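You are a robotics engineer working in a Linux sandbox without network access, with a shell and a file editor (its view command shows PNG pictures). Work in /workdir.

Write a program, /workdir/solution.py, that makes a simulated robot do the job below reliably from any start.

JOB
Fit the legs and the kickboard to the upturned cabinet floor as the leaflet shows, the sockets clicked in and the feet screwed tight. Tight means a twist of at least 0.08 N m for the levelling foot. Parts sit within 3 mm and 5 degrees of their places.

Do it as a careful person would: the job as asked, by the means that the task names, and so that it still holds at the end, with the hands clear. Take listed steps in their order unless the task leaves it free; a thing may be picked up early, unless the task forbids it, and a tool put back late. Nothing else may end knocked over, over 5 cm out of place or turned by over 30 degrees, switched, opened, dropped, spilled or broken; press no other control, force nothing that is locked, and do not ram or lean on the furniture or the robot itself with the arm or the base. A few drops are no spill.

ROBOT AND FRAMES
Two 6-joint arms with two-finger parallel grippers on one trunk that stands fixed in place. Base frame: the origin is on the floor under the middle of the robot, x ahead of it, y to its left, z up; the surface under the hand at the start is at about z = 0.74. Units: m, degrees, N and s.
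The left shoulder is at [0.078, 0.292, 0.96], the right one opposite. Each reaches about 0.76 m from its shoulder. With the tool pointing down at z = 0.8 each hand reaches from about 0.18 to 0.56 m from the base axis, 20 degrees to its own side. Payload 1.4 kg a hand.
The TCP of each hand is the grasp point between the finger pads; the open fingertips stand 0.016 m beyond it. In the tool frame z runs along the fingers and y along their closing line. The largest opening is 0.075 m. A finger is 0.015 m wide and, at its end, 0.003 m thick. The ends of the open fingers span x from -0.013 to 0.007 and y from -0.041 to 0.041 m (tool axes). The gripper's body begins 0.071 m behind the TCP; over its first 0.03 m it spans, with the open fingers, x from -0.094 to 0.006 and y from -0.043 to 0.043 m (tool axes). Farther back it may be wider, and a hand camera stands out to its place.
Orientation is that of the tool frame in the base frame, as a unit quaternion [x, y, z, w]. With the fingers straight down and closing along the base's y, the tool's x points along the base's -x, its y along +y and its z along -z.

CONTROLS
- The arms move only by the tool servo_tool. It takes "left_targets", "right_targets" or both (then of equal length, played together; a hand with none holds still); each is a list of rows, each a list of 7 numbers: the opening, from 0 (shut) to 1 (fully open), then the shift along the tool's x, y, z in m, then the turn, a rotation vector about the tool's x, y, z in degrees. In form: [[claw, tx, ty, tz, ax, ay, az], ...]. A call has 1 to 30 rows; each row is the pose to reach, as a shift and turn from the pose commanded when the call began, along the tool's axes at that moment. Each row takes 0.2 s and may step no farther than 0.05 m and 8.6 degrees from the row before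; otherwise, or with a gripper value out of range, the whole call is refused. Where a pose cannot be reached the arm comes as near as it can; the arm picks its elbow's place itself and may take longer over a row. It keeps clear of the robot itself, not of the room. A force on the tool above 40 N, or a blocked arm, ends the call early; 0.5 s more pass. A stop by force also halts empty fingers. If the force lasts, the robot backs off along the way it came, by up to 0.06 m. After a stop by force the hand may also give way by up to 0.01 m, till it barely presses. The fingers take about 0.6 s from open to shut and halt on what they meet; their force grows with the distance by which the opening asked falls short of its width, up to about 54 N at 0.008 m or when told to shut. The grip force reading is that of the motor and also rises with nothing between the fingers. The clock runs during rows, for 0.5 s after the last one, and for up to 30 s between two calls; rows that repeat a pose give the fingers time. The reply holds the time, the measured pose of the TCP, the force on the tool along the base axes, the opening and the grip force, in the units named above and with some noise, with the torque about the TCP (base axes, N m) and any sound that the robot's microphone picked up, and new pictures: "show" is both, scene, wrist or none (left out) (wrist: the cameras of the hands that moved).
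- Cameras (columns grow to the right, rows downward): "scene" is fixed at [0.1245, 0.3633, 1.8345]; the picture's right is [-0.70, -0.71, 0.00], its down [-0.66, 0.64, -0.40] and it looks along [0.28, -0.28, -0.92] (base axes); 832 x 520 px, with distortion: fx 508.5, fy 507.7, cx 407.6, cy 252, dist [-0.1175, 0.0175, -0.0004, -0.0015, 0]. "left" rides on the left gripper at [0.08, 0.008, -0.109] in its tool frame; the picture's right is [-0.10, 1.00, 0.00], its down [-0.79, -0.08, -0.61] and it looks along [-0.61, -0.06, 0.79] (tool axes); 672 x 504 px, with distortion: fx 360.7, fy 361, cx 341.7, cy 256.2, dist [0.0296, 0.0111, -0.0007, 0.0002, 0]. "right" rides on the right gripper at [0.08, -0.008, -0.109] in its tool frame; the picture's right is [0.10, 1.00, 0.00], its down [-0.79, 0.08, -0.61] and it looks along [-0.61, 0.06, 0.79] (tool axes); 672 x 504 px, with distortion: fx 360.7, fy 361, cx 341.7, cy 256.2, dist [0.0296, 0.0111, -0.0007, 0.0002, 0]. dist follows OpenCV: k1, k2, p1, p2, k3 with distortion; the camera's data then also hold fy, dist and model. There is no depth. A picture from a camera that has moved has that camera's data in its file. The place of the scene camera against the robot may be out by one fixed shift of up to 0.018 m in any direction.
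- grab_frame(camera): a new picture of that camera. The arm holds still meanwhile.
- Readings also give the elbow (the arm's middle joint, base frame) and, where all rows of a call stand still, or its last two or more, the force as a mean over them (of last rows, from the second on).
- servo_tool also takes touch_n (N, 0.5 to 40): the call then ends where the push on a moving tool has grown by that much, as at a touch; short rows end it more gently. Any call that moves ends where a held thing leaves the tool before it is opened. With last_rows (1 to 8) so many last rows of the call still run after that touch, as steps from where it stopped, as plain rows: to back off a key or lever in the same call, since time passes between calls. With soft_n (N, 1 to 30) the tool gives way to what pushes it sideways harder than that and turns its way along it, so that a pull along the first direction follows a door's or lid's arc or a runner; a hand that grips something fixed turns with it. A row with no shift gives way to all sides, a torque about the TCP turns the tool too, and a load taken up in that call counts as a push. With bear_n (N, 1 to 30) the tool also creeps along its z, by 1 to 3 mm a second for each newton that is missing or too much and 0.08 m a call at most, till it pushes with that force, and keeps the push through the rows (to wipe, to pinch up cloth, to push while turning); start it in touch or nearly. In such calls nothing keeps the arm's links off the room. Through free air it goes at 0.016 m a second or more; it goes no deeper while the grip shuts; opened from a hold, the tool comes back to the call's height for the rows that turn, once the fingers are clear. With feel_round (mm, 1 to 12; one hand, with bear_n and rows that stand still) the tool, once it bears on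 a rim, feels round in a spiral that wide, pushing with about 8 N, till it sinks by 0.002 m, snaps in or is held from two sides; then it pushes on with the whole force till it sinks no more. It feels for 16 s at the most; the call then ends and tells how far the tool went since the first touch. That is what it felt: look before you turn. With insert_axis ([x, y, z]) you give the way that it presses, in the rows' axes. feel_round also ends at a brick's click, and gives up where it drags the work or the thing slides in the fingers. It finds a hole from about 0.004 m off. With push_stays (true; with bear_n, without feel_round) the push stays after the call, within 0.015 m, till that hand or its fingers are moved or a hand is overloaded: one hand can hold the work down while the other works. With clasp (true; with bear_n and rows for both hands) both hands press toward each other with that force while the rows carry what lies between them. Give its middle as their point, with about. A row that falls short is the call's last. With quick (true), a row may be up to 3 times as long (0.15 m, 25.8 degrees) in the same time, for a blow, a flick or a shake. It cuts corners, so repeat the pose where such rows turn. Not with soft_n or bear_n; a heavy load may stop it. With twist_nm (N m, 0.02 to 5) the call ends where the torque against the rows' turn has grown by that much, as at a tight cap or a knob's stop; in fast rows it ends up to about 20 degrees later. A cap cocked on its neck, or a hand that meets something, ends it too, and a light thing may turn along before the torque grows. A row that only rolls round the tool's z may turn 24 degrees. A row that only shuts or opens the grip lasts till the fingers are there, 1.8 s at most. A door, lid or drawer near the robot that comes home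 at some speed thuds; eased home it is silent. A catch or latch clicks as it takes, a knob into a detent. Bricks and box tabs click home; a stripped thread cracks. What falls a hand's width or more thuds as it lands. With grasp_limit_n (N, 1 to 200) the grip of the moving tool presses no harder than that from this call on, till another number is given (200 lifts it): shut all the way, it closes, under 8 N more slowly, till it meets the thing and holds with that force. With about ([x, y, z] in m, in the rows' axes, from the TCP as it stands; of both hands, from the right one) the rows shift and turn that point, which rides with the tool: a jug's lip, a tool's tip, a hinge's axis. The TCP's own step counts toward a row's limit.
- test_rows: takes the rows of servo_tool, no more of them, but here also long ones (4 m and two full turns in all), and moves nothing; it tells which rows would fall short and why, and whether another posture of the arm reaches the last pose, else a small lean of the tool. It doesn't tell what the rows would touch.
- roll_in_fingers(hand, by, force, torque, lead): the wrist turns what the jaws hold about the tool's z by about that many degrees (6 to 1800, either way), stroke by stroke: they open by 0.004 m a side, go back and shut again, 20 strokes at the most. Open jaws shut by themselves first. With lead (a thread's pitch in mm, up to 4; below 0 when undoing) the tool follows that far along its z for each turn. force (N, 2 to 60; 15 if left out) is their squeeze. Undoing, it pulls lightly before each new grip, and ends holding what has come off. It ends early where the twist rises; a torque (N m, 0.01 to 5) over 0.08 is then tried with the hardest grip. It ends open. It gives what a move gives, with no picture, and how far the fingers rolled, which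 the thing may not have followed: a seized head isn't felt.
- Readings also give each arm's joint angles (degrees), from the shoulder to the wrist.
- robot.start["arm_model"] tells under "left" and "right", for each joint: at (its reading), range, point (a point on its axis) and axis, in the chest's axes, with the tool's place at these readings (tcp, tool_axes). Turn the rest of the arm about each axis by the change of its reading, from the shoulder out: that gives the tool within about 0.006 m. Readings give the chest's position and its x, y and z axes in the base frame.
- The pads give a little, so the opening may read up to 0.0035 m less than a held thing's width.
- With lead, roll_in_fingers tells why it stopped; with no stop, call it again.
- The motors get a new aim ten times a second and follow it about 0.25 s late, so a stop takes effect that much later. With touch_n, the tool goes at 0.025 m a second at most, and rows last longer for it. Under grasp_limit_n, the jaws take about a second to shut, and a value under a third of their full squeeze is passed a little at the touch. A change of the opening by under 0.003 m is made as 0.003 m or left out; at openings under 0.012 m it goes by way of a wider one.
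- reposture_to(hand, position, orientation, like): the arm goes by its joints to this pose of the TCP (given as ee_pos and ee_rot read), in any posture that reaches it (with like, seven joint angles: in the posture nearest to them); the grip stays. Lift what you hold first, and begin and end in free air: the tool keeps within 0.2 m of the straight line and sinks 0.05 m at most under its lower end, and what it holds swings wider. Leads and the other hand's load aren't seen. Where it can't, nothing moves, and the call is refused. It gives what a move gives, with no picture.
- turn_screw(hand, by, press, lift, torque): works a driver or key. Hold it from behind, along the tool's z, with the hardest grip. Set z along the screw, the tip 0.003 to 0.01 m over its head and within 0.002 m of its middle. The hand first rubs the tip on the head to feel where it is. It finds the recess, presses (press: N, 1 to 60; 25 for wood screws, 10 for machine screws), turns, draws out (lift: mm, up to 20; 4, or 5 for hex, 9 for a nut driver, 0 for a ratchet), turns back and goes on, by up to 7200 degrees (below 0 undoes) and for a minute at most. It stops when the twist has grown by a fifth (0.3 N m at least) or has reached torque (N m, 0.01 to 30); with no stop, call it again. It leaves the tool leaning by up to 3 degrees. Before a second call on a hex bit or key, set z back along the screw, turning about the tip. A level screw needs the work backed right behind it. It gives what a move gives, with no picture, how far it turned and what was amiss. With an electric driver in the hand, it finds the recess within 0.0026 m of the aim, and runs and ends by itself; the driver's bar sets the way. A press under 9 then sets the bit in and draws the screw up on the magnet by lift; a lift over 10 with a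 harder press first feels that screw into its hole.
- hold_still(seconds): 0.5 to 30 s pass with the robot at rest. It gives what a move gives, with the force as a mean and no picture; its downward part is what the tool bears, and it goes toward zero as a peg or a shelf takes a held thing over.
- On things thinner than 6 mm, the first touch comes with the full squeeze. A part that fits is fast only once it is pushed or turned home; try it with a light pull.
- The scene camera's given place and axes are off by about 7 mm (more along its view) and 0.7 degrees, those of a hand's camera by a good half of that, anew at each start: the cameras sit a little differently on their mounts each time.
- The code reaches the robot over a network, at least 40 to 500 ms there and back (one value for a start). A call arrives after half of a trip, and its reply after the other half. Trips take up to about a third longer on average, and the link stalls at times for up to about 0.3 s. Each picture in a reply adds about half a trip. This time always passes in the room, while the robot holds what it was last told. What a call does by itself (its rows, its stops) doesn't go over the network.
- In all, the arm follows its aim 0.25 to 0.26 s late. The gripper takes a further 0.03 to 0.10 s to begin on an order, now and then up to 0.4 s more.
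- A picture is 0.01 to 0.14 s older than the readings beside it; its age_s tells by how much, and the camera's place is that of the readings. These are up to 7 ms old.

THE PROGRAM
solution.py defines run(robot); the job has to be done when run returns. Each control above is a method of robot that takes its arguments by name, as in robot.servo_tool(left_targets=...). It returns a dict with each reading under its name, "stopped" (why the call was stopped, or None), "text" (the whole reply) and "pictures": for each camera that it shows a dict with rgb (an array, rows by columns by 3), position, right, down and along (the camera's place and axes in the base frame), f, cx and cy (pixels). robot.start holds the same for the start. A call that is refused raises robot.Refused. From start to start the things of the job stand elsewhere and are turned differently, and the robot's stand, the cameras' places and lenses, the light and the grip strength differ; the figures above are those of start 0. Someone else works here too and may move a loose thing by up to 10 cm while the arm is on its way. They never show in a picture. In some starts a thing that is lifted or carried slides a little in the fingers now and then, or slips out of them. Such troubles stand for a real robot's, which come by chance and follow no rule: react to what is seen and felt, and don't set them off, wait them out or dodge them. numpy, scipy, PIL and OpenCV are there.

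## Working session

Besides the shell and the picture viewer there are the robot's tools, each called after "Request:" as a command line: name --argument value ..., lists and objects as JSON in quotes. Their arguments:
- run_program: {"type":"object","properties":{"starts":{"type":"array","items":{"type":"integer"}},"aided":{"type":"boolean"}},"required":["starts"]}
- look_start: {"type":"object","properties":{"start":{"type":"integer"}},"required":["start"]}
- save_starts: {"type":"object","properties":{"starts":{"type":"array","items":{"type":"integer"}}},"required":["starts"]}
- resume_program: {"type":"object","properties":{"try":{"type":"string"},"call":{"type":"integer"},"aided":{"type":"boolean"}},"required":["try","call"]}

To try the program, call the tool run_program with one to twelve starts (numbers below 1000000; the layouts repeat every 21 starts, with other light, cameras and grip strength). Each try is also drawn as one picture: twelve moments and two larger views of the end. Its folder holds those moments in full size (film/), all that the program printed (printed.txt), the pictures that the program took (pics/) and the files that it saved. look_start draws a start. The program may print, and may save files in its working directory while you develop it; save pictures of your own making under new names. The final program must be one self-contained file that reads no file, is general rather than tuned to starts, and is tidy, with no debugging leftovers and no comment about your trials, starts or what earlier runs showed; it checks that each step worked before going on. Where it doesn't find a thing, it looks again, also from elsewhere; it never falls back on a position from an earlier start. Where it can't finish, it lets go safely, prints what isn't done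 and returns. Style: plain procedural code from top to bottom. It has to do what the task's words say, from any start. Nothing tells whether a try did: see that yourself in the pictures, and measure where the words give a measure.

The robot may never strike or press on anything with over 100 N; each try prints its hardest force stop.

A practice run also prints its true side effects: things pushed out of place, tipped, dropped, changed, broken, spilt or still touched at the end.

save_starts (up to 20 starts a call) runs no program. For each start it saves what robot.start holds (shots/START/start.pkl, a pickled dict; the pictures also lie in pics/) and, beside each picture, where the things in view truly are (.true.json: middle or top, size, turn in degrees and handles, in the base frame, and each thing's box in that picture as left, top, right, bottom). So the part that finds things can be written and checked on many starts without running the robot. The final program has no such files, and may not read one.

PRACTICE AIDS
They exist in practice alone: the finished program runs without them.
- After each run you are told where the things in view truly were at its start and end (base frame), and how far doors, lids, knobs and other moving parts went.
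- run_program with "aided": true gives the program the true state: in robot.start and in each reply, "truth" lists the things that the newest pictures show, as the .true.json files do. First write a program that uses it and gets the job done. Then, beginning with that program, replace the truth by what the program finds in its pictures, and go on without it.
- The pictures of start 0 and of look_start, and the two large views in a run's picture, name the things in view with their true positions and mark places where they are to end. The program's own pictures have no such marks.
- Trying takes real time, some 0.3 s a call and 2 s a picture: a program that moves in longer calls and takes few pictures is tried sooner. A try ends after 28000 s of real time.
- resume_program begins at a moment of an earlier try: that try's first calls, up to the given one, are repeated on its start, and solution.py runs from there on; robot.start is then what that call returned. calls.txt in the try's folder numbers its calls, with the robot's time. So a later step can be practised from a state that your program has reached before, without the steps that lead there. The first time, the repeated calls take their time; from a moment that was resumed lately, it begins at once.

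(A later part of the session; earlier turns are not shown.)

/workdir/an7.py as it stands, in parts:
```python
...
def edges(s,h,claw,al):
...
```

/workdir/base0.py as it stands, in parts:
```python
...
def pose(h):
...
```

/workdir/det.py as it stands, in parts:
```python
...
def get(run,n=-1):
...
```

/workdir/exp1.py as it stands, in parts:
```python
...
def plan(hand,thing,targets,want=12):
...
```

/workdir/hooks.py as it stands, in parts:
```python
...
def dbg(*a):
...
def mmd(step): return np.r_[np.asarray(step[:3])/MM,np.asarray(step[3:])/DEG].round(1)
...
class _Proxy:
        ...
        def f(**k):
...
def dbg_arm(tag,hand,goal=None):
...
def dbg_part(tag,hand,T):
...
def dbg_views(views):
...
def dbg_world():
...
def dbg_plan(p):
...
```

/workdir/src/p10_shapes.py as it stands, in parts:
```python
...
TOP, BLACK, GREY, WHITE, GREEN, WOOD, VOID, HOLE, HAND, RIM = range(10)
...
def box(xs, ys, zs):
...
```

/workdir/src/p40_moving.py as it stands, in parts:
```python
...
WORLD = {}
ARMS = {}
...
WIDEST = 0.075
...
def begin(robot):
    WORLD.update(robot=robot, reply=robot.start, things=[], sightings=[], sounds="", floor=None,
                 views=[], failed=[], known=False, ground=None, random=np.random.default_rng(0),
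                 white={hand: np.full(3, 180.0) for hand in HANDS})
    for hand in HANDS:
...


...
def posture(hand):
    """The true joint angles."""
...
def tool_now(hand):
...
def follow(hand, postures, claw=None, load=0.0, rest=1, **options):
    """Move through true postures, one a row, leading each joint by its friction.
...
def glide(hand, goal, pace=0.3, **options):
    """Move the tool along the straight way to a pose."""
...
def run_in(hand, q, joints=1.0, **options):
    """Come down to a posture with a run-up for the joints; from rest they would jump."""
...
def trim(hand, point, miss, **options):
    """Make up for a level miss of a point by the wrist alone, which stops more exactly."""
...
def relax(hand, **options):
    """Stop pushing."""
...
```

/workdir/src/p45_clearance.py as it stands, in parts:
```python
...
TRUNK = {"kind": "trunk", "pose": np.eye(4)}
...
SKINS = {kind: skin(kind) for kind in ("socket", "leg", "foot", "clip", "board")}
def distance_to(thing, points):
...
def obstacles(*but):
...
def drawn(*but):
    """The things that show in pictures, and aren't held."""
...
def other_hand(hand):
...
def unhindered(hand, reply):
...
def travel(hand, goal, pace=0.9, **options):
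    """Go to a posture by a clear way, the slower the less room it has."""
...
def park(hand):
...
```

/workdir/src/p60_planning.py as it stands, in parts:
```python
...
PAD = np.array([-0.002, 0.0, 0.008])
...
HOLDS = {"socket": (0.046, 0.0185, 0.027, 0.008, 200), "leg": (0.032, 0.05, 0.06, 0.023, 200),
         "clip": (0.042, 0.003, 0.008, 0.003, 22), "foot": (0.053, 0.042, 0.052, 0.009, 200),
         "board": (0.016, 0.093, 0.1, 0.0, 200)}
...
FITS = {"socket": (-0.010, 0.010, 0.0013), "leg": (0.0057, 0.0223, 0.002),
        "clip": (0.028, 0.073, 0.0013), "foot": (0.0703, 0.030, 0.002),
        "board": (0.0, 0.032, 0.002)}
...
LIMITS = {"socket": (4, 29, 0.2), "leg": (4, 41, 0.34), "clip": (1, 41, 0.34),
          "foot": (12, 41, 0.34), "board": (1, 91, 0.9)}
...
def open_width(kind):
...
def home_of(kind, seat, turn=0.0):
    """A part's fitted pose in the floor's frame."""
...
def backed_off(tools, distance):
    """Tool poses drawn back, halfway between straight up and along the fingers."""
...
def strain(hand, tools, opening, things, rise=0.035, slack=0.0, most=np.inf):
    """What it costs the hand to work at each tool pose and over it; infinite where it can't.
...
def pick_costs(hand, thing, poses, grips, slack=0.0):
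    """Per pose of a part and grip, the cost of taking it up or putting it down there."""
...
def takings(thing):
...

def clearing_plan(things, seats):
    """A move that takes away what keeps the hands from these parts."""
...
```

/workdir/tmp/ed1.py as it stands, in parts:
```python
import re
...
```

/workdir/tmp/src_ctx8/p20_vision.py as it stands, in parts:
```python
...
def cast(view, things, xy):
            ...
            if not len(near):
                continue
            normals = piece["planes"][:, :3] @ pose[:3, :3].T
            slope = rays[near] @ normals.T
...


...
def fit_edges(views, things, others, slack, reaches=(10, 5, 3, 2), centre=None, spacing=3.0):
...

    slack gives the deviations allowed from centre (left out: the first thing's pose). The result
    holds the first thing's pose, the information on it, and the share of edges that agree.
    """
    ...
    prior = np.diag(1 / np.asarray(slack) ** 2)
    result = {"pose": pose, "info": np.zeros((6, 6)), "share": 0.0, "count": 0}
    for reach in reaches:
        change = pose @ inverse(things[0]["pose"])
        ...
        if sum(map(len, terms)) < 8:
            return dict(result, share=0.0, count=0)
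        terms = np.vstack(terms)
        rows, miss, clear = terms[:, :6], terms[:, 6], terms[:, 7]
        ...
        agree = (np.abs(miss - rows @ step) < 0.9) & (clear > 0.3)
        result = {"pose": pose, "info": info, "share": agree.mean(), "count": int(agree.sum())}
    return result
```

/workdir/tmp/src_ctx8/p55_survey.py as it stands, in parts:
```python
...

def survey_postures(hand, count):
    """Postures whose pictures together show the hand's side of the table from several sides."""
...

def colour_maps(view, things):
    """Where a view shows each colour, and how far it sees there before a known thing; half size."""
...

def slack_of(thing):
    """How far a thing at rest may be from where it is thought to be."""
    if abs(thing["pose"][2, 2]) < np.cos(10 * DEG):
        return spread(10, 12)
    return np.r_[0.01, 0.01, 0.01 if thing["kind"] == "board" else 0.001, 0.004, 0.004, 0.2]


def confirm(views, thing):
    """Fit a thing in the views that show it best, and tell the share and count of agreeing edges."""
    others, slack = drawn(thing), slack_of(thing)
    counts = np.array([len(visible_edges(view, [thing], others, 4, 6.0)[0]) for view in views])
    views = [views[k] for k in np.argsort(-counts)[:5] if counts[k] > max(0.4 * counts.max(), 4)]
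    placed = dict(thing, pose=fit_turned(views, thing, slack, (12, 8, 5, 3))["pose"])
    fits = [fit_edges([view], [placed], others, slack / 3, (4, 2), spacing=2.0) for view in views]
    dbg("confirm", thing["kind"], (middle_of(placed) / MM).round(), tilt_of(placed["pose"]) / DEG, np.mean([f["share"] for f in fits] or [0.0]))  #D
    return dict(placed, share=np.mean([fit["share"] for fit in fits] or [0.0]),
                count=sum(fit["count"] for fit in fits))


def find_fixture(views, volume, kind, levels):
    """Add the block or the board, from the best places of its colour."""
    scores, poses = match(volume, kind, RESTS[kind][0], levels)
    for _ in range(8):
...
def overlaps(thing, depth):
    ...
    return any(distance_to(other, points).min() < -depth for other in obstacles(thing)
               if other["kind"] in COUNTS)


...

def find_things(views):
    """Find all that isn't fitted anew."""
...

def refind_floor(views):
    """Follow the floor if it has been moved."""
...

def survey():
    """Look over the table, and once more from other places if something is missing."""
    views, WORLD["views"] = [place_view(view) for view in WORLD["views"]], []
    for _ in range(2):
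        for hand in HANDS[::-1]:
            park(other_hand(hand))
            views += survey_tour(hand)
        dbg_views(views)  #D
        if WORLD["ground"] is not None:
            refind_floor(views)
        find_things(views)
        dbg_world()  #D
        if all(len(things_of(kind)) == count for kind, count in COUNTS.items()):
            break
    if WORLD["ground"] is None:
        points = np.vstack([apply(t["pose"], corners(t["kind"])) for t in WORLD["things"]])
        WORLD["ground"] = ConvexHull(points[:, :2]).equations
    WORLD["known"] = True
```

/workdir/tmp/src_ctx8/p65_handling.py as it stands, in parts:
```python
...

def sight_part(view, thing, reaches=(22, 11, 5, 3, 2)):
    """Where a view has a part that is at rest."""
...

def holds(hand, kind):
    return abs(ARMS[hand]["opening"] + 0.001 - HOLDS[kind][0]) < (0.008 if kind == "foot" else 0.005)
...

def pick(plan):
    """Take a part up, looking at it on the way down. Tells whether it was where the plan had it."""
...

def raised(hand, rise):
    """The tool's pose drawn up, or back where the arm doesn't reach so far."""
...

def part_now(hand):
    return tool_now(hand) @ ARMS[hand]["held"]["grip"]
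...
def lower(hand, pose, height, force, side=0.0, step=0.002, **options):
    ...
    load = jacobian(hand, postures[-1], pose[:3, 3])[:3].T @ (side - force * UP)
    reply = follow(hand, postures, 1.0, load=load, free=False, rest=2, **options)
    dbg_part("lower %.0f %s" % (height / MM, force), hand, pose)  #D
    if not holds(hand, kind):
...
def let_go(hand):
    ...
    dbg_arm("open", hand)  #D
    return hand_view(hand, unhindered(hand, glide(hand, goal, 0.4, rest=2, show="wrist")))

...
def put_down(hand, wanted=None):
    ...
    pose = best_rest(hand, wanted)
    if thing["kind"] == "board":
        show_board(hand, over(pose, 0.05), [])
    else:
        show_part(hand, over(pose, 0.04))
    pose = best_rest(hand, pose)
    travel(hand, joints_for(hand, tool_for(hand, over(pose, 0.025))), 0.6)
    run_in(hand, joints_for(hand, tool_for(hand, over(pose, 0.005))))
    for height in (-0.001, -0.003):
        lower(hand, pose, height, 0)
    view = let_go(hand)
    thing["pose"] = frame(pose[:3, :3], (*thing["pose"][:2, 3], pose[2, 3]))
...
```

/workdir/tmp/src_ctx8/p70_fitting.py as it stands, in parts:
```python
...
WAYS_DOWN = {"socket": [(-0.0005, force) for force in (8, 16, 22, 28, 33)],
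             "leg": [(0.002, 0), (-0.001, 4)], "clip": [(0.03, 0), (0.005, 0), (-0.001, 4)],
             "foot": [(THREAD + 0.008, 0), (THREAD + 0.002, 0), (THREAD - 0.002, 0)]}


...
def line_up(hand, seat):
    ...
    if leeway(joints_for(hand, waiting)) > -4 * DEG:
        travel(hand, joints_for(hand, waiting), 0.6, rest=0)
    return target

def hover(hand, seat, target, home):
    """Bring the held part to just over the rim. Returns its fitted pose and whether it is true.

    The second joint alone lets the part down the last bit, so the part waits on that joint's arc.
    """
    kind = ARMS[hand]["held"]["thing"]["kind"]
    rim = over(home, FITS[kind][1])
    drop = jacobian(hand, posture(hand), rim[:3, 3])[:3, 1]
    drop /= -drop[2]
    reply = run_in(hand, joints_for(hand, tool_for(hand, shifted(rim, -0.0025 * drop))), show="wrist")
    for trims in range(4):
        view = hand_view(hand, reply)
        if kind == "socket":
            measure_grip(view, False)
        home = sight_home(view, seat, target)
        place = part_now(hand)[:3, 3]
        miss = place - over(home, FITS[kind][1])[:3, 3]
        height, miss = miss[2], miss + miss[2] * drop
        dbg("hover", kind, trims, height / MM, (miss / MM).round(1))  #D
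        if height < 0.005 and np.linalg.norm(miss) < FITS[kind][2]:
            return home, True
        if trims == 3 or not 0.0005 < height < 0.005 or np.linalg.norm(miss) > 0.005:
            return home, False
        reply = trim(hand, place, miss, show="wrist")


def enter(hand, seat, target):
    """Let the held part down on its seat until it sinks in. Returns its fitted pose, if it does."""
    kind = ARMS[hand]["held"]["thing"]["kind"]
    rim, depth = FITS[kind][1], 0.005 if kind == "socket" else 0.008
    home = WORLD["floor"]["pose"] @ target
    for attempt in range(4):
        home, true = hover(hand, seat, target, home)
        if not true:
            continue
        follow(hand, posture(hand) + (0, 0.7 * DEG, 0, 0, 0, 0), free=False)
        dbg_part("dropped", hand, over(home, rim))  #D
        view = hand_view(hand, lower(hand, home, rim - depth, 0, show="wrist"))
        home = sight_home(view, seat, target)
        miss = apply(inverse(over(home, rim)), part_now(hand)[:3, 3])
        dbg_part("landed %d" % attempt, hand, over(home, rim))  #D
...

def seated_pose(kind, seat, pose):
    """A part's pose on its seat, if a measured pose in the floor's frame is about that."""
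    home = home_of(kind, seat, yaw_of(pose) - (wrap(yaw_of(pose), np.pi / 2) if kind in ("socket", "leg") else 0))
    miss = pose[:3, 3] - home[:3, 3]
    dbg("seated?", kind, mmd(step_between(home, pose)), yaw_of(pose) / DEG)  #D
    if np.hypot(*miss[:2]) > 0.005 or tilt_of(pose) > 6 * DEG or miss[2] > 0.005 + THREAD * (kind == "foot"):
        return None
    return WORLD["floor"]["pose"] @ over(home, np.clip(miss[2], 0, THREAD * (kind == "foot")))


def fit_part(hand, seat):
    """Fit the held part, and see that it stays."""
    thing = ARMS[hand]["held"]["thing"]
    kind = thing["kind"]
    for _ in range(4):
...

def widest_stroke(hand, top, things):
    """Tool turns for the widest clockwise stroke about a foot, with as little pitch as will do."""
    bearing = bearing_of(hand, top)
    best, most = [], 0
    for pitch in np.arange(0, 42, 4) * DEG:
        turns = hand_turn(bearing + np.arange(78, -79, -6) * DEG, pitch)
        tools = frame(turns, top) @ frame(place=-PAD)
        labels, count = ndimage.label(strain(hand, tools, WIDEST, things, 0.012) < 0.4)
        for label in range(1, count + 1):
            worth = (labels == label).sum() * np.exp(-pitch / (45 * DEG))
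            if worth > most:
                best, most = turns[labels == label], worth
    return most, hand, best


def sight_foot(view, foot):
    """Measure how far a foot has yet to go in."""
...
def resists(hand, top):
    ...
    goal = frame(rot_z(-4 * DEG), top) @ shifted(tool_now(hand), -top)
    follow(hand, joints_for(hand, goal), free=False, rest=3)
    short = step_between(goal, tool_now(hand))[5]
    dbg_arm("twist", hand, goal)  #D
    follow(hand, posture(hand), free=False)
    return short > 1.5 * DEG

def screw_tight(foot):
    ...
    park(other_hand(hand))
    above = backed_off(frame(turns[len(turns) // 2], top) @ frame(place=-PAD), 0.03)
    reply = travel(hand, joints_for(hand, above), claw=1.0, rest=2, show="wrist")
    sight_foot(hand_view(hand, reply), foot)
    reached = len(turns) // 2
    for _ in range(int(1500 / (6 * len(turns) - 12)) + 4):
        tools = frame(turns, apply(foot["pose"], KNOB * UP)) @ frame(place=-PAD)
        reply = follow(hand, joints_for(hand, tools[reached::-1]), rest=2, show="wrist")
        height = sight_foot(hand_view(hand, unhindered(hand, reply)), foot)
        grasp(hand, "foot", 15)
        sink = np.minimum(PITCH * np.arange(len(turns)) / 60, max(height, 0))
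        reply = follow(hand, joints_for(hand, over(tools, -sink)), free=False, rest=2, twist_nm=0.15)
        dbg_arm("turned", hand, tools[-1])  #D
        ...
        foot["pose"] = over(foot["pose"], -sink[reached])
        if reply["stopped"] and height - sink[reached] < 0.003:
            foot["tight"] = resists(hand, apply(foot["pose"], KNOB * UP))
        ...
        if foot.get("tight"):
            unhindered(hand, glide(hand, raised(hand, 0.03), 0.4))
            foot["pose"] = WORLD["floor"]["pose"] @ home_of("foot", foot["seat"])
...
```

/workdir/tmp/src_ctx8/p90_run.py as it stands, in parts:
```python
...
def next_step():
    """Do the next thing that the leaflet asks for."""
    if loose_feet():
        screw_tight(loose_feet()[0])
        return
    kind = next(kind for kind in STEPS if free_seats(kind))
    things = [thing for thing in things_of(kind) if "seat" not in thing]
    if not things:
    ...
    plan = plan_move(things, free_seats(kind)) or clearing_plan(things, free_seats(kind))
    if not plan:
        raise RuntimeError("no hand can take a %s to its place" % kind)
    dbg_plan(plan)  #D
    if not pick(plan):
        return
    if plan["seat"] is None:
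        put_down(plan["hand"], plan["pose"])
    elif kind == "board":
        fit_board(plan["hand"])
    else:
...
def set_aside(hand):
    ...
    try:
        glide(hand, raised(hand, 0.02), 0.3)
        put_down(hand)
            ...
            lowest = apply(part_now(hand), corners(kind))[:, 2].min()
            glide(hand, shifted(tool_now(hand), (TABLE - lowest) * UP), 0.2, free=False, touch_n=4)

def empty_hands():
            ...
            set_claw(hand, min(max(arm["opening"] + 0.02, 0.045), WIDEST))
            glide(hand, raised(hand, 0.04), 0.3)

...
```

```bash
cd /workdir; cat > tmp/e.py <<'EOF'
from ed1 import *
p='/workdir/src/p20_vision.py'
sub(p,'''            return dict(result, share=0.0, count=0)
''','''            continue
''')
sub(p,'''        result = {"pose": pose, "info": info, "share": agree.mean(), "count": int(agree.sum())}
''','''        result = {"pose": pose, "info": info, "share": agree.mean(), "count": int(agree.sum()),
                  "edges": len(agree)}
''')
sub(p,'''"share": 0.0, "count": 0}
    for reach''','''"share": 0.0, "count": 0, "edges": 0}
    for reach''')
sub(p,"holds the first thing's pose, the information on it, and the share of edges that agree.","holds the first thing's pose, the information on it, the number of edges that should show, and\n    the share and count of them that agree.")
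p='/workdir/src/p65_handling.py'
between(p,'def sight_part','def holds','''def sight_part(view, thing):
    """Where a view has a part that is at rest; one that hardly shows is taken to be as it was."""
    fit = measure(view, thing, slack_of(thing) * (2, 2, 2, 1, 1, 1))
    if fit["edges"] < 25:
        return thing["pose"]
    if fit["share"] < 0.52:
        raise RuntimeError("a %s isn't where it was" % thing["kind"])
    return fit["pose"]


''')
between(p,'def pick(plan)','def part_now','''def look_before(hand, thing, tool):
    """Go toward a part and look at it. Returns its pose as the camera has it."""
    kind = thing["kind"]
    if kind == "board":
        top = apply(thing["pose"], box((-0.15, 0.15), [0], [0.115]))
        q = best_lookout(hand, [[thing]], top)
    else:
        q = joints_for(hand, backed_off(tool, 0.05))
    reply = travel(hand, q, claw=open_width(kind) / WIDEST, rest=2, show="wrist")
    view = hand_view(hand, reply)
    return sight_board(view, thing["pose"], False) if kind == "board" else sight_part(view, thing)


def pick(plan):
    """Take a part up, looking at it on the way down. Tells whether it was where the plan had it."""
    hand, thing, grip = plan["hand"], plan["thing"], plan["grip"]
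    kind, planned, poses = thing["kind"], thing["pose"], takings(thing)
    taken = poses[pick_costs(hand, thing, poses, grip[None])[:, 0].argmin()]
    park(other_hand(hand))
    seen = look_before(hand, thing, taken @ grip)
    thing["pose"] = frame(seen[:3, :3], (*seen[:2, 3], planned[2, 3]))
    change = step_between(planned, thing["pose"])
    turned = abs(wrap(change[5], 2 * np.pi / LIMITS[kind][0])) > 12 * DEG
    if np.linalg.norm(change[:3]) > 0.007 or tilt_of(inverse(planned) @ seen) > 7 * DEG or (
            turned and kind != "foot" and not is_fallen(thing)):
        return False
    if kind == "board":
        seen = shifted(taken, change[:3])
        travel(hand, joints_for(hand, backed_off(seen @ grip, 0.04)))
    for allowed in (0.003, 0.004, 0.005):
        tool = follow_up(planned, seen, kind) @ grip
        reply = run_in(hand, joints_for(hand, tool), show="none" if kind == "board" else "wrist")
        if kind != "board":
            fit = measure(hand_view(hand, reply), dict(thing, pose=seen), slack_of(thing) / 2,
                          (10, 5, 3, 2))
            seen = fit["pose"] if fit["share"] > 0.75 and fit["count"] > 30 else seen
        tool = follow_up(planned, seen, kind) @ grip
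        dbg_arm("at grasp", hand, tool)  #D
        if np.linalg.norm((inverse(tool) @ tool_now(hand))[:3, 3] * (1, 0.6, 1)) < allowed:
            break
    grasp(hand, kind, HOLDS[kind][4])
    held = inverse(tool_now(hand)) @ seen
    held[1, 3] -= apply(held, apply(grip, PAD))[1]
    ARMS[hand]["held"] = {"thing": thing, "grip": held}
    lift_clear(hand)
    return True


def raised(hand, rise):
    """The tool's pose drawn up, or back where the arm doesn't reach so far."""
    tool = tool_now(hand)
    return next((pose for pose in (shifted(tool, rise * UP), backed_off(tool, rise),
                                   shifted(tool, rise / 2 * UP))
                 if leeway(joints_for(hand, pose)) > -4 * DEG), tool)


def lift_clear(hand):
    """Raise the held part until it is out of whatever it stood in or on."""
    skin = apply(part_now(hand), SKINS[ARMS[hand]["held"]["thing"]["kind"]])
    rises = np.arange(0.035, 0.1, 0.005)
    spare = np.min([distance_to(t, skin + rises[:, None, None] * UP).min(1) for t in obstacles()], 0)
    unhindered(hand, glide(hand, raised(hand, rises[np.argmax(spare > 0.012)]), 0.2))


''')
sub(p,'''    reply = follow(hand, postures, 1.0, load=load, free=False, rest=2, **options)
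''','''    reply = follow(hand, postures, load=load, rest=2, **options)
''')
sub(p,'''    follow(hand, posture(hand), free=False)
    goal = raised''','''    relax(hand)
    goal = raised''')
sub(p,'glide(hand, goal, 0.4, rest=2, show="wrist")','glide(hand, goal, rest=2, show="wrist")')
sub(p,'''    run_in(hand, joints_for(hand, tool_for(hand, over(pose, 0.005))))
    for height in (-0.001, -0.003):
        lower(hand, pose, height, 0)
''','''    run_in(hand, joints_for(hand, tool_for(hand, over(pose, 0.006))))
    for height in (-0.001, -0.003, -0.005):
        if height > -0.004 or height_over(hand, pose) > 0.001:
            lower(hand, pose, height, 0)
''')
sub(p,'''    if thing["kind"] == "board":
        view = hand_view(other_hand(hand))
    seen = sight_part(view, thing)
''','''    if thing["kind"] == "board":
        seen = sight_board(hand_view(other_hand(hand)), thing["pose"], False)
    else:
        seen = sight_part(view, thing)
''')

p='/workdir/src/p70_fitting.py'
sub(p,'''"leg": [(0.002, 0), (-0.001, 4)], "clip": [(0.03, 0), (0.005, 0), (-0.001, 4)],
''','''"leg": [(0.002, 0), (-0.001, 4)],
             "clip": [(0.055, 0), (0.04, 0), (0.022, 0), (0.005, 0), (-0.001, 4)],
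''')
sub(p,'travel(hand, joints_for(hand, waiting), 0.6, rest=0)','travel(hand, joints_for(hand, waiting), 0.6)')
between(p,'def hover','def seated_pose','''def hover(hand, seat, target, home):
    """Bring the held part to just over the rim. Returns its fitted pose and whether it is true.

    The second joint alone lets the part down the last bit, so the part waits on that joint's arc.
    """
    kind = ARMS[hand]["held"]["thing"]["kind"]
    rim = over(home, FITS[kind][1])
    drop = jacobian(hand, joints_for(hand, tool_for(hand, rim)), rim[:3, 3])[:3, 1]
    drop /= -drop[2]
    reply = run_in(hand, joints_for(hand, tool_for(hand, shifted(rim, -0.005 * drop))), show="wrist")
    for trims in range(5):
        view = hand_view(hand, reply)
        if kind == "socket":
            measure_grip(view, False)
        home = sight_home(view, seat, target)
        place = part_now(hand)[:3, 3]
        miss = place - over(home, FITS[kind][1])[:3, 3]
        height, miss = miss[2], miss + miss[2] * drop
        dbg("hover", kind, trims, height / MM, (miss / MM).round(1))  #D
        if height < 0.013 and np.linalg.norm(miss) < FITS[kind][2]:
            return home, True
        if trims == 4 or not 0.0005 < height < 0.013 or np.linalg.norm(miss) > 0.008:
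            return home, False
        reply = trim(hand, place, miss, show="wrist")


def let_down(hand, rim):
    """Lower the held part to just under a rim, by the second joint alone."""
    goal = posture(hand)
    goal[1] -= (height_over(hand, rim) + 0.002) / jacobian(hand, goal, rim[:3, 3])[2, 1]
    for more in (0.2, 0.7, 1.2):
        follow(hand, np.linspace(posture(hand), goal + (0, more * DEG, 0, 0, 0, 0), 5)[1:])
        dbg_part("dropped", hand, rim)  #D
        if height_over(hand, rim) < 0.0005:
            return


def enter(hand, seat, target):
    """Let the held part down on its seat until it sinks in. Returns its fitted pose, if it does."""
    kind = ARMS[hand]["held"]["thing"]["kind"]
    rim, depth = FITS[kind][1], 0.005 if kind == "socket" else 0.008
    home = WORLD["floor"]["pose"] @ target
    for attempt in range(4):
        home, true = hover(hand, seat, target, home)
        if not true:
            continue
        let_down(hand, over(home, rim))
        view = hand_view(hand, lower(hand, home, rim - depth, 0, show="wrist"))
        home = sight_home(view, seat, target)
        miss = apply(inverse(over(home, rim)), part_now(hand)[:3, 3])
        dbg_part("landed %d" % attempt, hand, over(home, rim))  #D
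        aside = np.hypot(*miss[:2])
        if (miss[2] < -0.4 * depth and aside < 0.003) or (kind == "socket" and aside < 0.0008):
            return home
    return None


def push_home(hand, seat, target, home):
    """Take a part that has entered all the way down. Tells whether it got there."""
    kind = ARMS[hand]["held"]["thing"]["kind"]
    WORLD["sounds"] = ""
    for height, force in WAYS_DOWN[kind]:
        lower(hand, home, height, force)
        if kind == "socket" and "snap" in WORLD["sounds"]:
            return True
        if height_over(hand, home) > height + 0.012:
            return False
    for _ in range(3):
        view = hand_view(hand, relax(hand, show="wrist"))
        measure_grip(view, False)
        home = sight_home(view, seat, target)
        miss = step_between(over(home, THREAD * (kind == "foot")), part_now(hand))
        dbg("pushed", kind, mmd(miss))  #D
        square = kind != "clip" or abs(miss[5]) < 2 * DEG
        if square and miss[2] < (0.0012 if kind == "socket" else 0.004):
            return True
        lower(hand, home, *WAYS_DOWN[kind][-1])
    return False


''')
between(p,'def seated_pose','def fit_part','''def seated_pose(kind, seat, pose):
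    """A part's pose on its seat, if a measured pose in the floor's frame is about that."""
    turn = 0.0 if kind == "clip" else wrap(yaw_of(pose), np.pi / 2) if kind != "foot" else None
    home = home_of(kind, seat, yaw_of(pose) - (turn or 0.0))
    miss, thread = pose[:3, 3] - home[:3, 3], THREAD * (kind == "foot")
    dbg("seated?", kind, mmd(step_between(home, pose)), yaw_of(pose) / DEG)  #D
    if np.hypot(*miss[:2]) > 0.005 or tilt_of(pose) > 6 * DEG or miss[2] > 0.004 + thread:
        return None
    if kind == "clip" and abs(yaw_of(pose)) > 4 * DEG:
        return None
    return WORLD["floor"]["pose"] @ over(home, np.clip(miss[2], 0, thread))


''')
sub(p,'''    turn = 0.0 if kind == "clip" else wrap(yaw_of(pose), np.pi / 2) if kind != "foot" else None
    home = home_of(kind, seat, yaw_of(pose) - (turn or 0.0))
''','''    keyed = kind in ("socket", "leg")
    home = home_of(kind, seat, yaw_of(pose) - keyed * wrap(yaw_of(pose), np.pi / 2))
''')
between(p,'def widest_stroke','def sight_foot','''def widest_stroke(hand, top, things):
    """Tool turns for the widest clockwise stroke about a foot, with as little pitch as will do."""
    bearing = bearing_of(hand, top)
    best, most = [], 0
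    for pitch in np.arange(0, 42, 4) * DEG:
        turns = hand_turn(bearing + np.arange(78, -79, -6) * DEG, pitch)
        costs = strain(hand, frame(turns, top) @ frame(place=-PAD), WIDEST, things, 0.012, most=0.4)
        labels, count = ndimage.label(costs < 0.5)
        for label in range(1, count + 1):
            worth = (1 - costs[labels == label]).sum() * np.exp(-pitch / (45 * DEG))
            if worth > most:
                best, most = turns[labels == label], worth
    return most, hand, best


''')
sub(p,'''    follow(hand, joints_for(hand, goal), free=False, rest=3)
''','''    follow(hand, joints_for(hand, goal), rest=3)
''')
sub(p,'''    follow(hand, posture(hand), free=False)
    return short''','''    relax(hand)
    return short''')
sub(p,'''    above = backed_off(frame(turns[len(turns) // 2], top) @ frame(place=-PAD), 0.03)
    reply = travel(hand, joints_for(hand, above), claw=1.0, rest=2, show="wrist")
    sight_foot(hand_view(hand, reply), foot)
    reached = len(turns) // 2
''','''    reached = len(turns) // 2
    above = drawn_up(hand, frame(turns[reached], top) @ frame(place=-PAD), 0.03)
    reply = travel(hand, joints_for(hand, above), claw=1.0, rest=2, show="wrist")
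    sight_foot(hand_view(hand, reply), foot)
    unhindered(hand, glide(hand, frame(turns[reached], apply(foot["pose"], KNOB * UP))
                           @ frame(place=-PAD)))
''')
sub(p,'follow(hand, joints_for(hand, over(tools, -sink)), free=False, rest=2, twist_nm=0.15)','follow(hand, joints_for(hand, over(tools, -sink)), rest=2, twist_nm=0.15)')
sub(p,'height - sink[reached] < 0.003','height - sink[reached] < 0.005')
sub(p,'glide(hand, raised(hand, 0.03), 0.4)','glide(hand, raised(hand, 0.03))')
p='/workdir/src/p65_handling.py'
between(p,'def raised','def lift_clear','''def drawn_up(hand, tool, rise):
    """A tool pose drawn up, or back where the arm doesn't reach so far."""
    poses = (shifted(tool, rise * UP), backed_off(tool, rise), shifted(tool, -rise * tool[:3, 2]),
             shifted(tool, rise / 2 * UP))
    return next((pose for pose in poses if leeway(joints_for(hand, pose)) > -3 * DEG), tool)


def raised(hand, rise):
    return drawn_up(hand, tool_now(hand), rise)


''')
sub(p,'''        q = joints_for(hand, backed_off(tool, 0.05))
''','''        q = joints_for(hand, backed_off(tool, 0.05))
        q = q if leeway(q) > -2 * DEG else joints_for(hand, drawn_up(hand, tool, 0.04))
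''')
p='/workdir/src/p90_run.py'
sub(p,'0.2, free=False, touch_n=4)','0.2, touch_n=4)')
sub(p,'glide(hand, raised(hand, 0.02), 0.3)','lift_clear(hand)')
sub(p,'glide(hand, raised(hand, 0.04), 0.3)','glide(hand, raised(hand, 0.04))')
EOF
cd tmp && python3 e.py; cd ..; python3 build.py dev
```

```text
2623 lines
```

```bash
cd /workdir; grep -h -A6 "hover socket" runs/031_start9/out.txt | grep -E "landed|lower|snap" | cut -c1-110 | head -24; grep -h "seated?" runs/031_*/out.txt | cut -d' ' -f4- | sort | head -50
```

```text
74 251s lower 5 0 err 1.8 -0.3 9.9 -0.1 0.1 0.1 lag 0.6 1.2 1.9 -2.8 1 0.6 F 2 0 7 T -0.1 0.06 -0.1
74 251s landed 1 err 1.8 -0.2 0.5 -0.1 0.1 0.1 lag 0.6 1.2 1.9 -2.8 1 0.6 F 2 0 7 T -0.1 0.06 -0.1
80 264s lower 5 0 err 0.8 -0.8 7.5 0 -0.1 0.2 lag 0.2 1.3 1.5 -2 -1.1 0.2 F 4 -2 6 T 0.1 0.09 0.03
80 264s landed 3 err -0 -0.5 -2.3 0.2 -0.2 0.1 lag 0.2 1.3 1.5 -2 -1.1 0.2 F 4 -2 6 T 0.1 0.09 0.03
81 267s lower -0 8 err -0.8 0.6 4.2 0.1 0.1 0.1 lag -0.4 4.1 2.6 -2.5 -1 -0.7 F -2 0 13 T 0.12 0.1 0.1
82 267s ! servo_tool {'heard': 'snap'}
106 331s lower 5 0 err 0.6 -0.7 4.8 -0.3 0.3 0.1 lag 0.4 1.1 1.7 -1.9 1.1 -0.6 F 3 0 8 T -0.11 0.15 0.12
106 331s landed 0 err 0.3 -0.5 -4.9 -0.4 0.1 0 lag 0.4 1.1 1.7 -1.9 1.1 -0.6 F 3 0 8 T -0.11 0.15 0.12
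107 333s lower -0 8 err -0.5 -0.6 2.1 -0.4 -0 0 lag 0.4 4 2.3 -1.2 1.2 -0.3 F 0 1 15 T -0.11 0.15 0.05
108 333s ! servo_tool {'heard': 'snap'}
153 448s lower 5 0 err -0.3 -0.3 8 0.3 0.4 0.5 lag -0.2 1.4 1.7 -2.9 0.2 -1.2 F -0 -2 6 T 0.15 0.13 0.27
153 448s landed 1 err -0.4 -0.2 -1.2 0.3 0.4 0.4 lag -0.2 1.4 1.7 -2.9 0.2 -1.2 F -0 -2 6 T 0.15 0.13 0.27
154 451s lower -0 8 err -1.4 -0.5 3.9 0.1 0.3 0.5 lag -0.2 3.7 2.4 -2.9 0.4 -1.3 F -1 0 15 T 0.11 0.12 0.26
155 451s ! servo_tool {'heard': 'snap'}
172 496s lower 5 0 err 0.9 0.1 6.4 -0.1 0.1 -0.1 lag 0.2 1.1 1.4 -2.3 1.1 0.4 F 1 1 8 T -0.09 0.13 -0.09
172 496s landed 0 err 0.3 -0.3 -3.6 -0.2 0 0 lag 0.2 1.1 1.4 -2.3 1.1 0.4 F 1 1 8 T -0.09 0.13 -0.09
173 498s lower -0 8 err -0.1 -0.5 0.8 -0.1 0.1 -0.1 lag 0.1 2.6 2 -2.4 1 0.2 F -1 1 15 T -0.09 0.12 0
174 498s ! servo_tool {'heard': 'snap'}
clip [ 0.3 -0.4 -0.  -1.1 -0.3  0. ] -0.51
clip [ 0.4 -0.7  0.5 -0.6 -0.7 -0. ] -0.01
clip [-0.3 -1.   0.3  1.5 -1.1 -0. ] -0.12
clip [-0.6 -0.2  0.8  0.9  0.6 -0. ] 0.31
foot [ 1.2 -1.4 14.1 -1.1 -0.6  0. ] 120.41
foot [ 1.6 -1.4 14.  -0.9 -0.8  0. ] -179.91
foot [ 3.4 -0.9 15.6 -0.  -1.5  0. ] 178.5
foot [-0.2 -0.3 14.4  0.1 -0.2  0. ] -61.07
foot [-1.  -0.5 14.4 -0.4  0.9 -0. ] 59.74
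foot [-1.8 -1.2 14.3 -1.   1.8  0. ] 119.98
leg [ -0.2   0.2  -0.4  -0.2  -0.4 -30.3] 59.74
leg [ -1.5   0.3  -1.4   0.3   1.4 -30.1] -30.13
leg [ 0.3  0.7 -1.2 -0.8 -0.4 30. ] 120.05
leg [ 0.3 -0.  -1.4 -0.1  0.4 29.4] 29.41
leg [ 0.4  0.1 -1.1  0.2 -0.2 -0.4] -0.4
leg [ 0.4 -0.3 -0.5 -0.2  0.1  0.2] -179.84
leg [ 0.5  0.4 -0.6 -0.4  0.  29.6] 29.63
leg [ 0.5 -0.1 -0.5 -1.  -0.7  0.9] -179.06
leg [-0.1  0.1 -1.2  0.1 -0.1 29.6] 119.57
leg [-0.1  0.2 -0.6 -0.3 -0.1  0.4] 0.45
leg [-0.2  0.  -1.3 -0.   0.1  0.1] 0.1
leg [-0.2 -0.2 -0.3 -0.1  0.2 -0.3] 89.7
leg [-0.3 -0.4 -0.1  0.3  0.4  0.2] 0.18
leg [-0.3 -0.5 -0.6  0.5 -0.7  0.4] 90.37
leg [-1.9  0.5 -1.1  0.2  1.7 30.1] 30.08
socket [ 0.  -0.1  0.5 -1.   0.2  0.1] 90.08
socket [ 0.  -0.1 -0.4 -0.   0.1  0. ] 90.05
socket [ 0.1 -0.1  0.1 -0.5 -0.1 -0. ] 89.98
socket [ 0.1 -0.1  0.2  0.4 -0.1 -0. ] 89.97
socket [ 0.1 -0.5  0.1 -0.9 -0.3  0.1] 0.08
socket [ 0.2  0.  -0.1 -0.8 -0.  -0.1] -0.07
socket [ 0.2  0.1  0.  -0.1  0.4 -0.1] 89.95
socket [ 0.2  0.1 -0.2 -0.4 -0.2 -0. ] 179.99
socket [ 0.2 -0.   0.  -0.5 -0.1 -0.1] 89.95
socket [ 0.6 -0.2 -0.2 -0.1 -0.3 -0.1] -0.07
socket [-0.2 -0.1 -0.2 -0.3  0.4 -0. ] 89.99
socket [-0.3 -0.1  0.7 -0.3 -0.9 -0.1] 89.9
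socket [-0.3 -0.3  0.  -0.  -0.   0. ] 90.04
socket [-0.3 -0.3  0.  -0.2  0.1 -0. ] 89.97
socket [-0.4  0.3  0.6  0.3  0.6 -0.2] -0.25
socket [-0.4  0.4  0.5  0.1  0.3 -0.2] 89.76
```

```bash
cd /workdir; cat > tmp/e.py <<'EOF'
from ed1 import *
p='/workdir/src/p55_survey.py'
between(p,'def survey_postures','def colour_maps','''def survey_postures(hand, count, earlier):
    """Postures whose pictures show the hand's side of the table from sides not yet seen."""
    cells = level_grid(*AREA, 0.04).reshape(-1, 3) + 0.03 * UP
    cells = cells[(SIDE[hand] * cells[:, 1] > -0.03) & (cells[:, 0] < 0.79 + 0.07 * SIDE[hand])]
    aims = cells[WORLD["random"].integers(len(cells), size=5000)]
    postures = high_and_clear(hand, lookouts(hand, aims, (0.28, 0.5), len(aims)), 0.935)
    cameras = np.array([*(tool_at(hand, postures) @ ARMS[hand]["seat"]),
                        *(view["pose"] for view in earlier)])
    local = apply(inverse(cameras), cells)
    x, y = np.moveaxis(local[..., :2] / np.maximum(local[..., 2:], 0.01), -1, 0)
    rays = cells - cameras[:, None, :3, 3]
    worth = ((np.abs(x) < 0.8) & (y > -0.6) & (y < np.where(np.abs(x) > 0.5, 0.05, -0.13))
             ) * np.minimum(0.4 / np.linalg.norm(rays, axis=-1), 1) ** 2
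    rays, chosen = unit(rays), []
    for thing in things_of("board") + things_of("leaflet") + [TRUNK] * bool(earlier):
        for back in np.arange(0, 0.25, 0.015):
            worth *= distance_to(thing, cells - back * rays) > 0
    taken = list(range(len(postures), len(cameras)))
    while len(chosen) < count:
        if not taken:
            chosen.append(np.argmax(worth[:len(postures)].sum(1)))
        k = taken.pop() if taken else chosen[-1]
        worth = worth * (1 - np.sqrt(worth[k] / (worth.max(0) + 1e-9))
                         * np.clip(0.9 - np.linalg.norm(rays - rays[k], axis=-1), 0.45, 1))
    return list(postures[chosen])


def survey_tour(hand, count, earlier):
    todo, views = survey_postures(hand, count, earlier), []
    while todo:
        near = int(np.argmin([np.abs(q - posture(hand)).sum() for q in todo]))
        views.append(hand_view(hand, travel(hand, todo.pop(near), claw=1.0, rest=2, show="wrist")))
    return views


''')
between(p,'def slack_of','def find_fixture','''def slack_of(thing):
    """How far a thing at rest may be from where it is thought to be."""
    if thing["kind"] == "board":
        return spread(10, 4)
    if abs(thing["pose"][2, 2]) < np.cos(10 * DEG):
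        return spread(10, 12)
    return np.array([0.01, 0.01, 0.001, 0.004, 0.004, 0.2])


def confirm(views, thing, slack=None):
    """Fit a thing in the views that show it best, and tell the share and count of agreeing edges."""
    others, slack = drawn(thing), slack_of(thing) if slack is None else slack
    counts = np.array([len(visible_edges(view, [thing], others, 4, 6.0)[0]) for view in views])
    views = [views[k] for k in np.argsort(-counts)[:5] if counts[k] > max(0.4 * counts.max(), 4)]
    placed = dict(thing, pose=fit_turned(views, thing, slack, (12, 8, 5, 3))["pose"])
    fits = [fit_edges([view], [placed], others, slack / 3, (4, 2), spacing=2.0) for view in views]
    dbg("confirm", thing["kind"], (middle_of(placed) / MM).round(), tilt_of(placed["pose"]) / DEG, np.mean([f["share"] for f in fits] or [0.0]))  #D
    return dict(placed, share=np.mean([fit["share"] for fit in fits] or [0.0]),
                count=sum(fit["count"] for fit in fits), edges=sum(fit["edges"] for fit in fits))


''')
sub(p,'''               if other["kind"] in COUNTS)
''','''               if other["kind"] in COUNTS or other["kind"] == "stand")
''')
between(p,'def find_things','def refind_floor','''def check_things(views):
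    """Forget the parts that aren't where they were; the one at hand has to show that it is."""
    for thing in [t for t in WORLD["things"] if t["kind"] in COUNTS]:
        found = confirm(views, thing)
        unseen = found["edges"] < 60 and thing is not WORLD["plan"].get("thing")
        if found["share"] < (0.3 if "seat" in thing else 0.6) and not unseen:
            WORLD["things"] = obstacles(thing)
        elif "seat" not in thing and found["share"] >= 0.6:
            thing["pose"] = found["pose"]


def check_seat(views):
    """Look whether the part at hand has ended on its seat, fitted or not."""
    thing, seat = WORLD["plan"].get("thing"), WORLD["plan"].get("seat")
    if seat is None or "seat" in thing or thing["kind"] == "board":
        return
    kind, floor = thing["kind"], WORLD["floor"]["pose"]
    home = floor @ home_of(kind, seat, yaw_of(inverse(floor) @ thing["pose"]))
    everything, WORLD["things"] = WORLD["things"], obstacles(thing)
    found = max((confirm(views, {"kind": kind, "pose": over(home, height)}, spread(4, 3))
                 for height in np.arange(0, FITS[kind][1] + 0.005, 0.009)), key=lambda t: t["share"])
    if found["share"] < 0.66:
        WORLD["things"] = everything
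        return
    pose = seated_pose(kind, seat, inverse(floor) @ found["pose"])
    WORLD["things"].append(found if pose is None else dict(found, pose=pose, seat=seat))


def find_things(views):
    """Find what is missing."""
    if not (things_of("block") and things_of("board")):
        green, wood = volumes(views, drawn(), (GREEN, WOOD))
        if not things_of("block"):
            find_fixture(views, wood, "block", slice(5, 12, 2))
        if not things_of("board"):
            find_fixture(views, green, "board", slice(1, None, 4))
    if things_of("board") and not things_of("stand"):
        WORLD["things"].append({"kind": "stand",
                                "pose": standing(things_of("board")[0]["pose"], TABLE)})
    if not things_of("leaflet"):
        white, = volumes(views, drawn(), (WHITE,))
        scores, poses = match(white, "leaflet", RESTS["leaflet"][0], slice(0, 3))
        dbg("leaflet", scores.max(), poses[peak(scores)][:2, 3], yaw_of(poses[peak(scores)]) / DEG)  #D
        if scores.max() > 0.2:
            WORLD["things"].append({"kind": "leaflet", "pose": poses[peak(scores)]})
    if missing_parts():
        find_parts(views, volumes(views, drawn(), (BLACK,))[0])


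def missing_parts():
    return [kind for kind, count in COUNTS.items() if len(things_of(kind)) < count]


''')
between(p,'def survey():',None,'''def survey():
    """Look over the table, and again from other places while something is missing."""
    views, WORLD["views"] = [place_view(view) for view in WORLD["views"]], []
    for tours, count in enumerate((10, 6, 6)):
        for hand in HANDS[::-1]:
            park(other_hand(hand))
            views += survey_tour(hand, count, views if tours else [])
        dbg_views(views)  #D
        if not tours and WORLD["ground"] is not None:
            refind_floor(views)
            check_seat(views)
            check_things(views)
        find_things(views)
        dbg_world()  #D
        if not missing_parts():
            break
    if WORLD["ground"] is None:
        points = np.vstack([apply(t["pose"], corners(t["kind"])) for t in WORLD["things"]])
        WORLD["ground"] = ConvexHull(points[:, :2]).equations
    WORLD["known"] = True


''')
p='/workdir/src/p40_moving.py'
sub(p,'''views=[], failed=[], known=False, ground=None, random=np.random.default_rng(0),
''','''views=[], failed=[], plan={}, known=False, ground=None,
                 random=np.random.default_rng(0),
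''')
p='/workdir/src/p70_fitting.py'
between(p,'    if np.hypot(*miss[:2]) > 0.005 or tilt_of','    if kind == "clip" and abs(yaw','''    proud = {"socket": 0.0025, "foot": THREAD + 0.007}.get(kind, 0.004)
    if np.hypot(*miss[:2]) > 0.005 or tilt_of(pose) > 6 * DEG or miss[2] > proud:
        return None
''')
p='/workdir/src/p90_run.py'
sub(p,'''    dbg_plan(plan)  #D
''','''    dbg_plan(plan)  #D
    WORLD["plan"] = plan
''')
sub(p,'''    if loose_feet():
        screw''','''    WORLD["plan"] = {}
    if loose_feet():
        screw''')
EOF
cd tmp && python3 e.py; cd ..; python3 build.py dev; cat det.py; cat tmp/d4.py; ls tmp/world*.pkl | wc -l
```

```text
2669 lines
from dev import *
class R: pass
def get(run,n=-1):
    run='runs/'+run; L=readlog(run); w,a,s=pickle.loads([l for l in L if l[0]=='state'][-1][2]); WORLD.clear(); WORLD.update(w); ARMS.update(a); STANCE.update(s)
    for x in ARMS.values(): x['picture']['rgb']=np.zeros((504,672,3),np.uint8)
    return [full_view(run,v) for v in [l for l in L if l[0]=='views'][n][2]]
def show(v): return np.ascontiguousarray((255*np.clip(v['rgb']*.85,0,1)**.7).astype(np.uint8)[::-1,::-1])
import sys,time; sys.path.insert(0,'/workdir')
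from det import *
import dev, fake, glob
dev.dbg=lambda *a: print('  ',*[round(float(x),2) if isinstance(x,(float,np.floating)) else x for x in a]) if '-v' in sys.argv else None
for s in [int(a) for a in sys.argv[1:] if a!='-v']:
    V=get(glob.glob('runs/02[89]_start%d'%s)[0][5:]); t=time.time(); find_things(V); th=fake.things_of(s)
    G=WORLD['floor']['pose']@inverse([t for t in th if t['kind']=='floor'][0]['pose']); out=[]
    for x in th:
        c=things_of(x['kind']); P=G@x['pose']
        if x['kind']=='floor': continue
        m=min(c,key=lambda y:np.linalg.norm(y['pose'][:2,3]-P[:2,3]),default=None)
        if m is None: out.append(x['kind']+' NONE'); continue
        d=step_between(P,m['pose']); dy=wrap(yaw_of(m['pose'])-yaw_of(P),2*np.pi/LIMITS[x["kind"]][0])/DEG
        if np.hypot(*d[:2])>.004 or abs(d[2])>.003 or tilt_of(m['pose'])>3*DEG or (abs(dy)>5 and x['kind']!='foot'): out.append('%s %s y%.0f t%.0f'%(x['kind'],(d[:3]*1000).round(),dy,tilt_of(m['pose'])/DEG))
    print(s,'%.0fs'%(time.time()-t),len(WORLD['things']),out)

    pickle.dump((dict(WORLD,views=[]),{h:dict(a,picture={k:v for k,v in a['picture'].items() if k!='rgb'}) for h,a in ARMS.items()},STANCE),open('tmp/world%d.pkl'%s,'wb'))
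21
```

```bash
cd /workdir; cat > tmp/e.py <<'EOF'
from ed1 import *
p='/workdir/src/p60_planning.py'
between(p,'def clearing_plan',None,'''def loose_parts(*but):
    return [t for t in obstacles(*but) if t["kind"] in COUNTS and "seat" not in t]


def aside_plan(thing):
    """A move that puts a part out of the way."""
    return staged_plan(thing, picks_of(thing), fits_of(thing, 2))


def clearing_plan(things, seats):
    """A move that takes away what keeps the hands from these parts."""
    everything = WORLD["things"]
    middles = np.array([middle_of(thing) for thing in things])
    for blocker in sorted(loose_parts(*things), key=lambda t: distance_to(t, middles).min())[:4]:
        WORLD["things"] = obstacles(blocker)
        freed = plan_move(things, seats)
        WORLD["things"] = everything
        plan = freed and aside_plan(blocker)
        if plan:
            return plan
    return None


def next_move(kind, seats):
    """The next move toward fitting parts of a kind; a part that lies on a seat goes first."""
    homes = WORLD["floor"]["pose"] @ np.array([home_of(kind, seat) for seat in seats])
    points = apply(np.vstack([homes, over(homes, FITS[kind][1])]), SKINS[kind])
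    blockers = [t for t in loose_parts() if distance_to(t, points).min() < 0.004]
    if blockers and blockers[0]["kind"] != kind:
        return aside_plan(blockers[0])
    things = blockers[:1] or [t for t in loose_parts() if t["kind"] == kind]
    if not things:
        raise RuntimeError("a %s isn't to be found" % kind)
    return plan_move(things, seats) or clearing_plan(things, seats)


''')
p='/workdir/src/p90_run.py'
between(p,'    things = [thing for thing in things_of(kind)','    if not plan:','''    plan = next_move(kind, free_seats(kind))
''')
sub(p,'''    elif kind == "board":
        fit_board''','''    elif kind == "board":
        fit_board''')
EOF
cd tmp && python3 e.py; cd ..; python3 build.py dev; sed -n 60,200p fake.py
```

```text
2687 lines
        if np.abs(tool_at(h,c)-T).max()>1e-4 or leeway(c)<-6.5*DEG: print('FAKE out of reach',h,c/DEG)
        old=s.q[h]; s.q[h]=np.clip(s.q[h],c-FRICTION,c+FRICTION); s.way[h]=np.tanh(3*(c-s.q[h])/FRICTION)
        if s.held[h]:
            t=s.held[h][0]; was=t['pose']; P=s.true(h)@s.held[h][1]; fl=[t for t in s.things if t['kind']=='floor'][0]['pose']; loc=apply(inverse(fl),was[:3,3])
            low=.756 if abs(loc[0])<.17 and abs(loc[1])<.12 else .74
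            if t['kind'] in FITS and np.linalg.norm(SEATS[:,:2]-loc[:2],axis=1).min()<.004: low=.756+FITS[t['kind']][0]+(max(0,.016-s.turned.get(id(t),0)*.004/2/np.pi) if t['kind']=='foot' else 0)
            if P[2,3]<low-1e-4 and was[2,2]>.9:
                if t['kind']=='foot' and low>.8:
                    d=-wrap(yaw_of(P)-yaw_of(was)); d=min(d,4*2*np.pi-s.turned.get(id(t),0)); s.turned[id(t)]=s.turned.get(id(t),0)+d; was=frame(rot_z(-d)@was[:3,:3],was[:3,3])
                if t['kind']=='socket' and low<.75 and low>.741 and not t.get('snapped') and P[2,3]<low-.01: t['snapped']=True; s.heard='snap'
                P=frame(was[:3,:3],(*was[:2,3],low)); q=joints_for(h,P@inverse(s.held[h][1])); s.q[h]=q-s.off[h]-joint_error(h,q-s.off[h],s.way[h],ERRORS)
            t['pose']=s.true(h)@s.held[h][1]
    def reposture_to(s,hand,position,orientation): s.goto(hand,frame(Rotation.from_quat(orientation).as_matrix(),position)); return s.reply()
    def servo_tool(s,show=None,**k):
        moved=[]
        for h in HANDS:
            rows=k.get(h+'_targets')
            if not rows: continue
            moved.append(h); C=s.cmd[h]; last=C; assert 1<=len(rows)<=30
            for row in rows:
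                T=C@frame(turn_of(np.array(row[4:])*DEG),row[1:4]); d=step_between(last,T); last=T
                if np.linalg.norm(d[:3])>.05 or np.linalg.norm(d[3:])>8.6*DEG: raise Refused('step %s'%d)
                s.goto(h,T); s.clock+=.2; w=row[0]*.075
                if s.held[h] and w>s.open[h]: s.held[h]=None
                if not s.held[h]:
                    if w<s.open[h]:
                        for t in s.things:
                            wd={'socket':.045,'leg':.032,'clip':.04,'foot':.054,'board':.016}.get(t['kind'])
                            if wd and w<wd<s.open[h] and distance_to(t,apply(s.true(h),[(0,0,.01)]))[0]<0.001: s.held[h]=(t,inverse(s.true(h))@t['pose']); w=wd
                    s.open[h]=w
        s.clock+=.7
        return s.reply({'wrist':moved,'scene':['scene'],'both':moved+['scene']}.get(show,[]))
if __name__=='__main__':
    for n in map(int,sys.argv[1:]):
        d=f'/workdir/tmp/fake{n}'; os.system(f'rm -rf {d}; mkdir -p {d}'); os.chdir(d)
        runpy.run_path('/workdir/solution.py')['run'](Fake(n))
```

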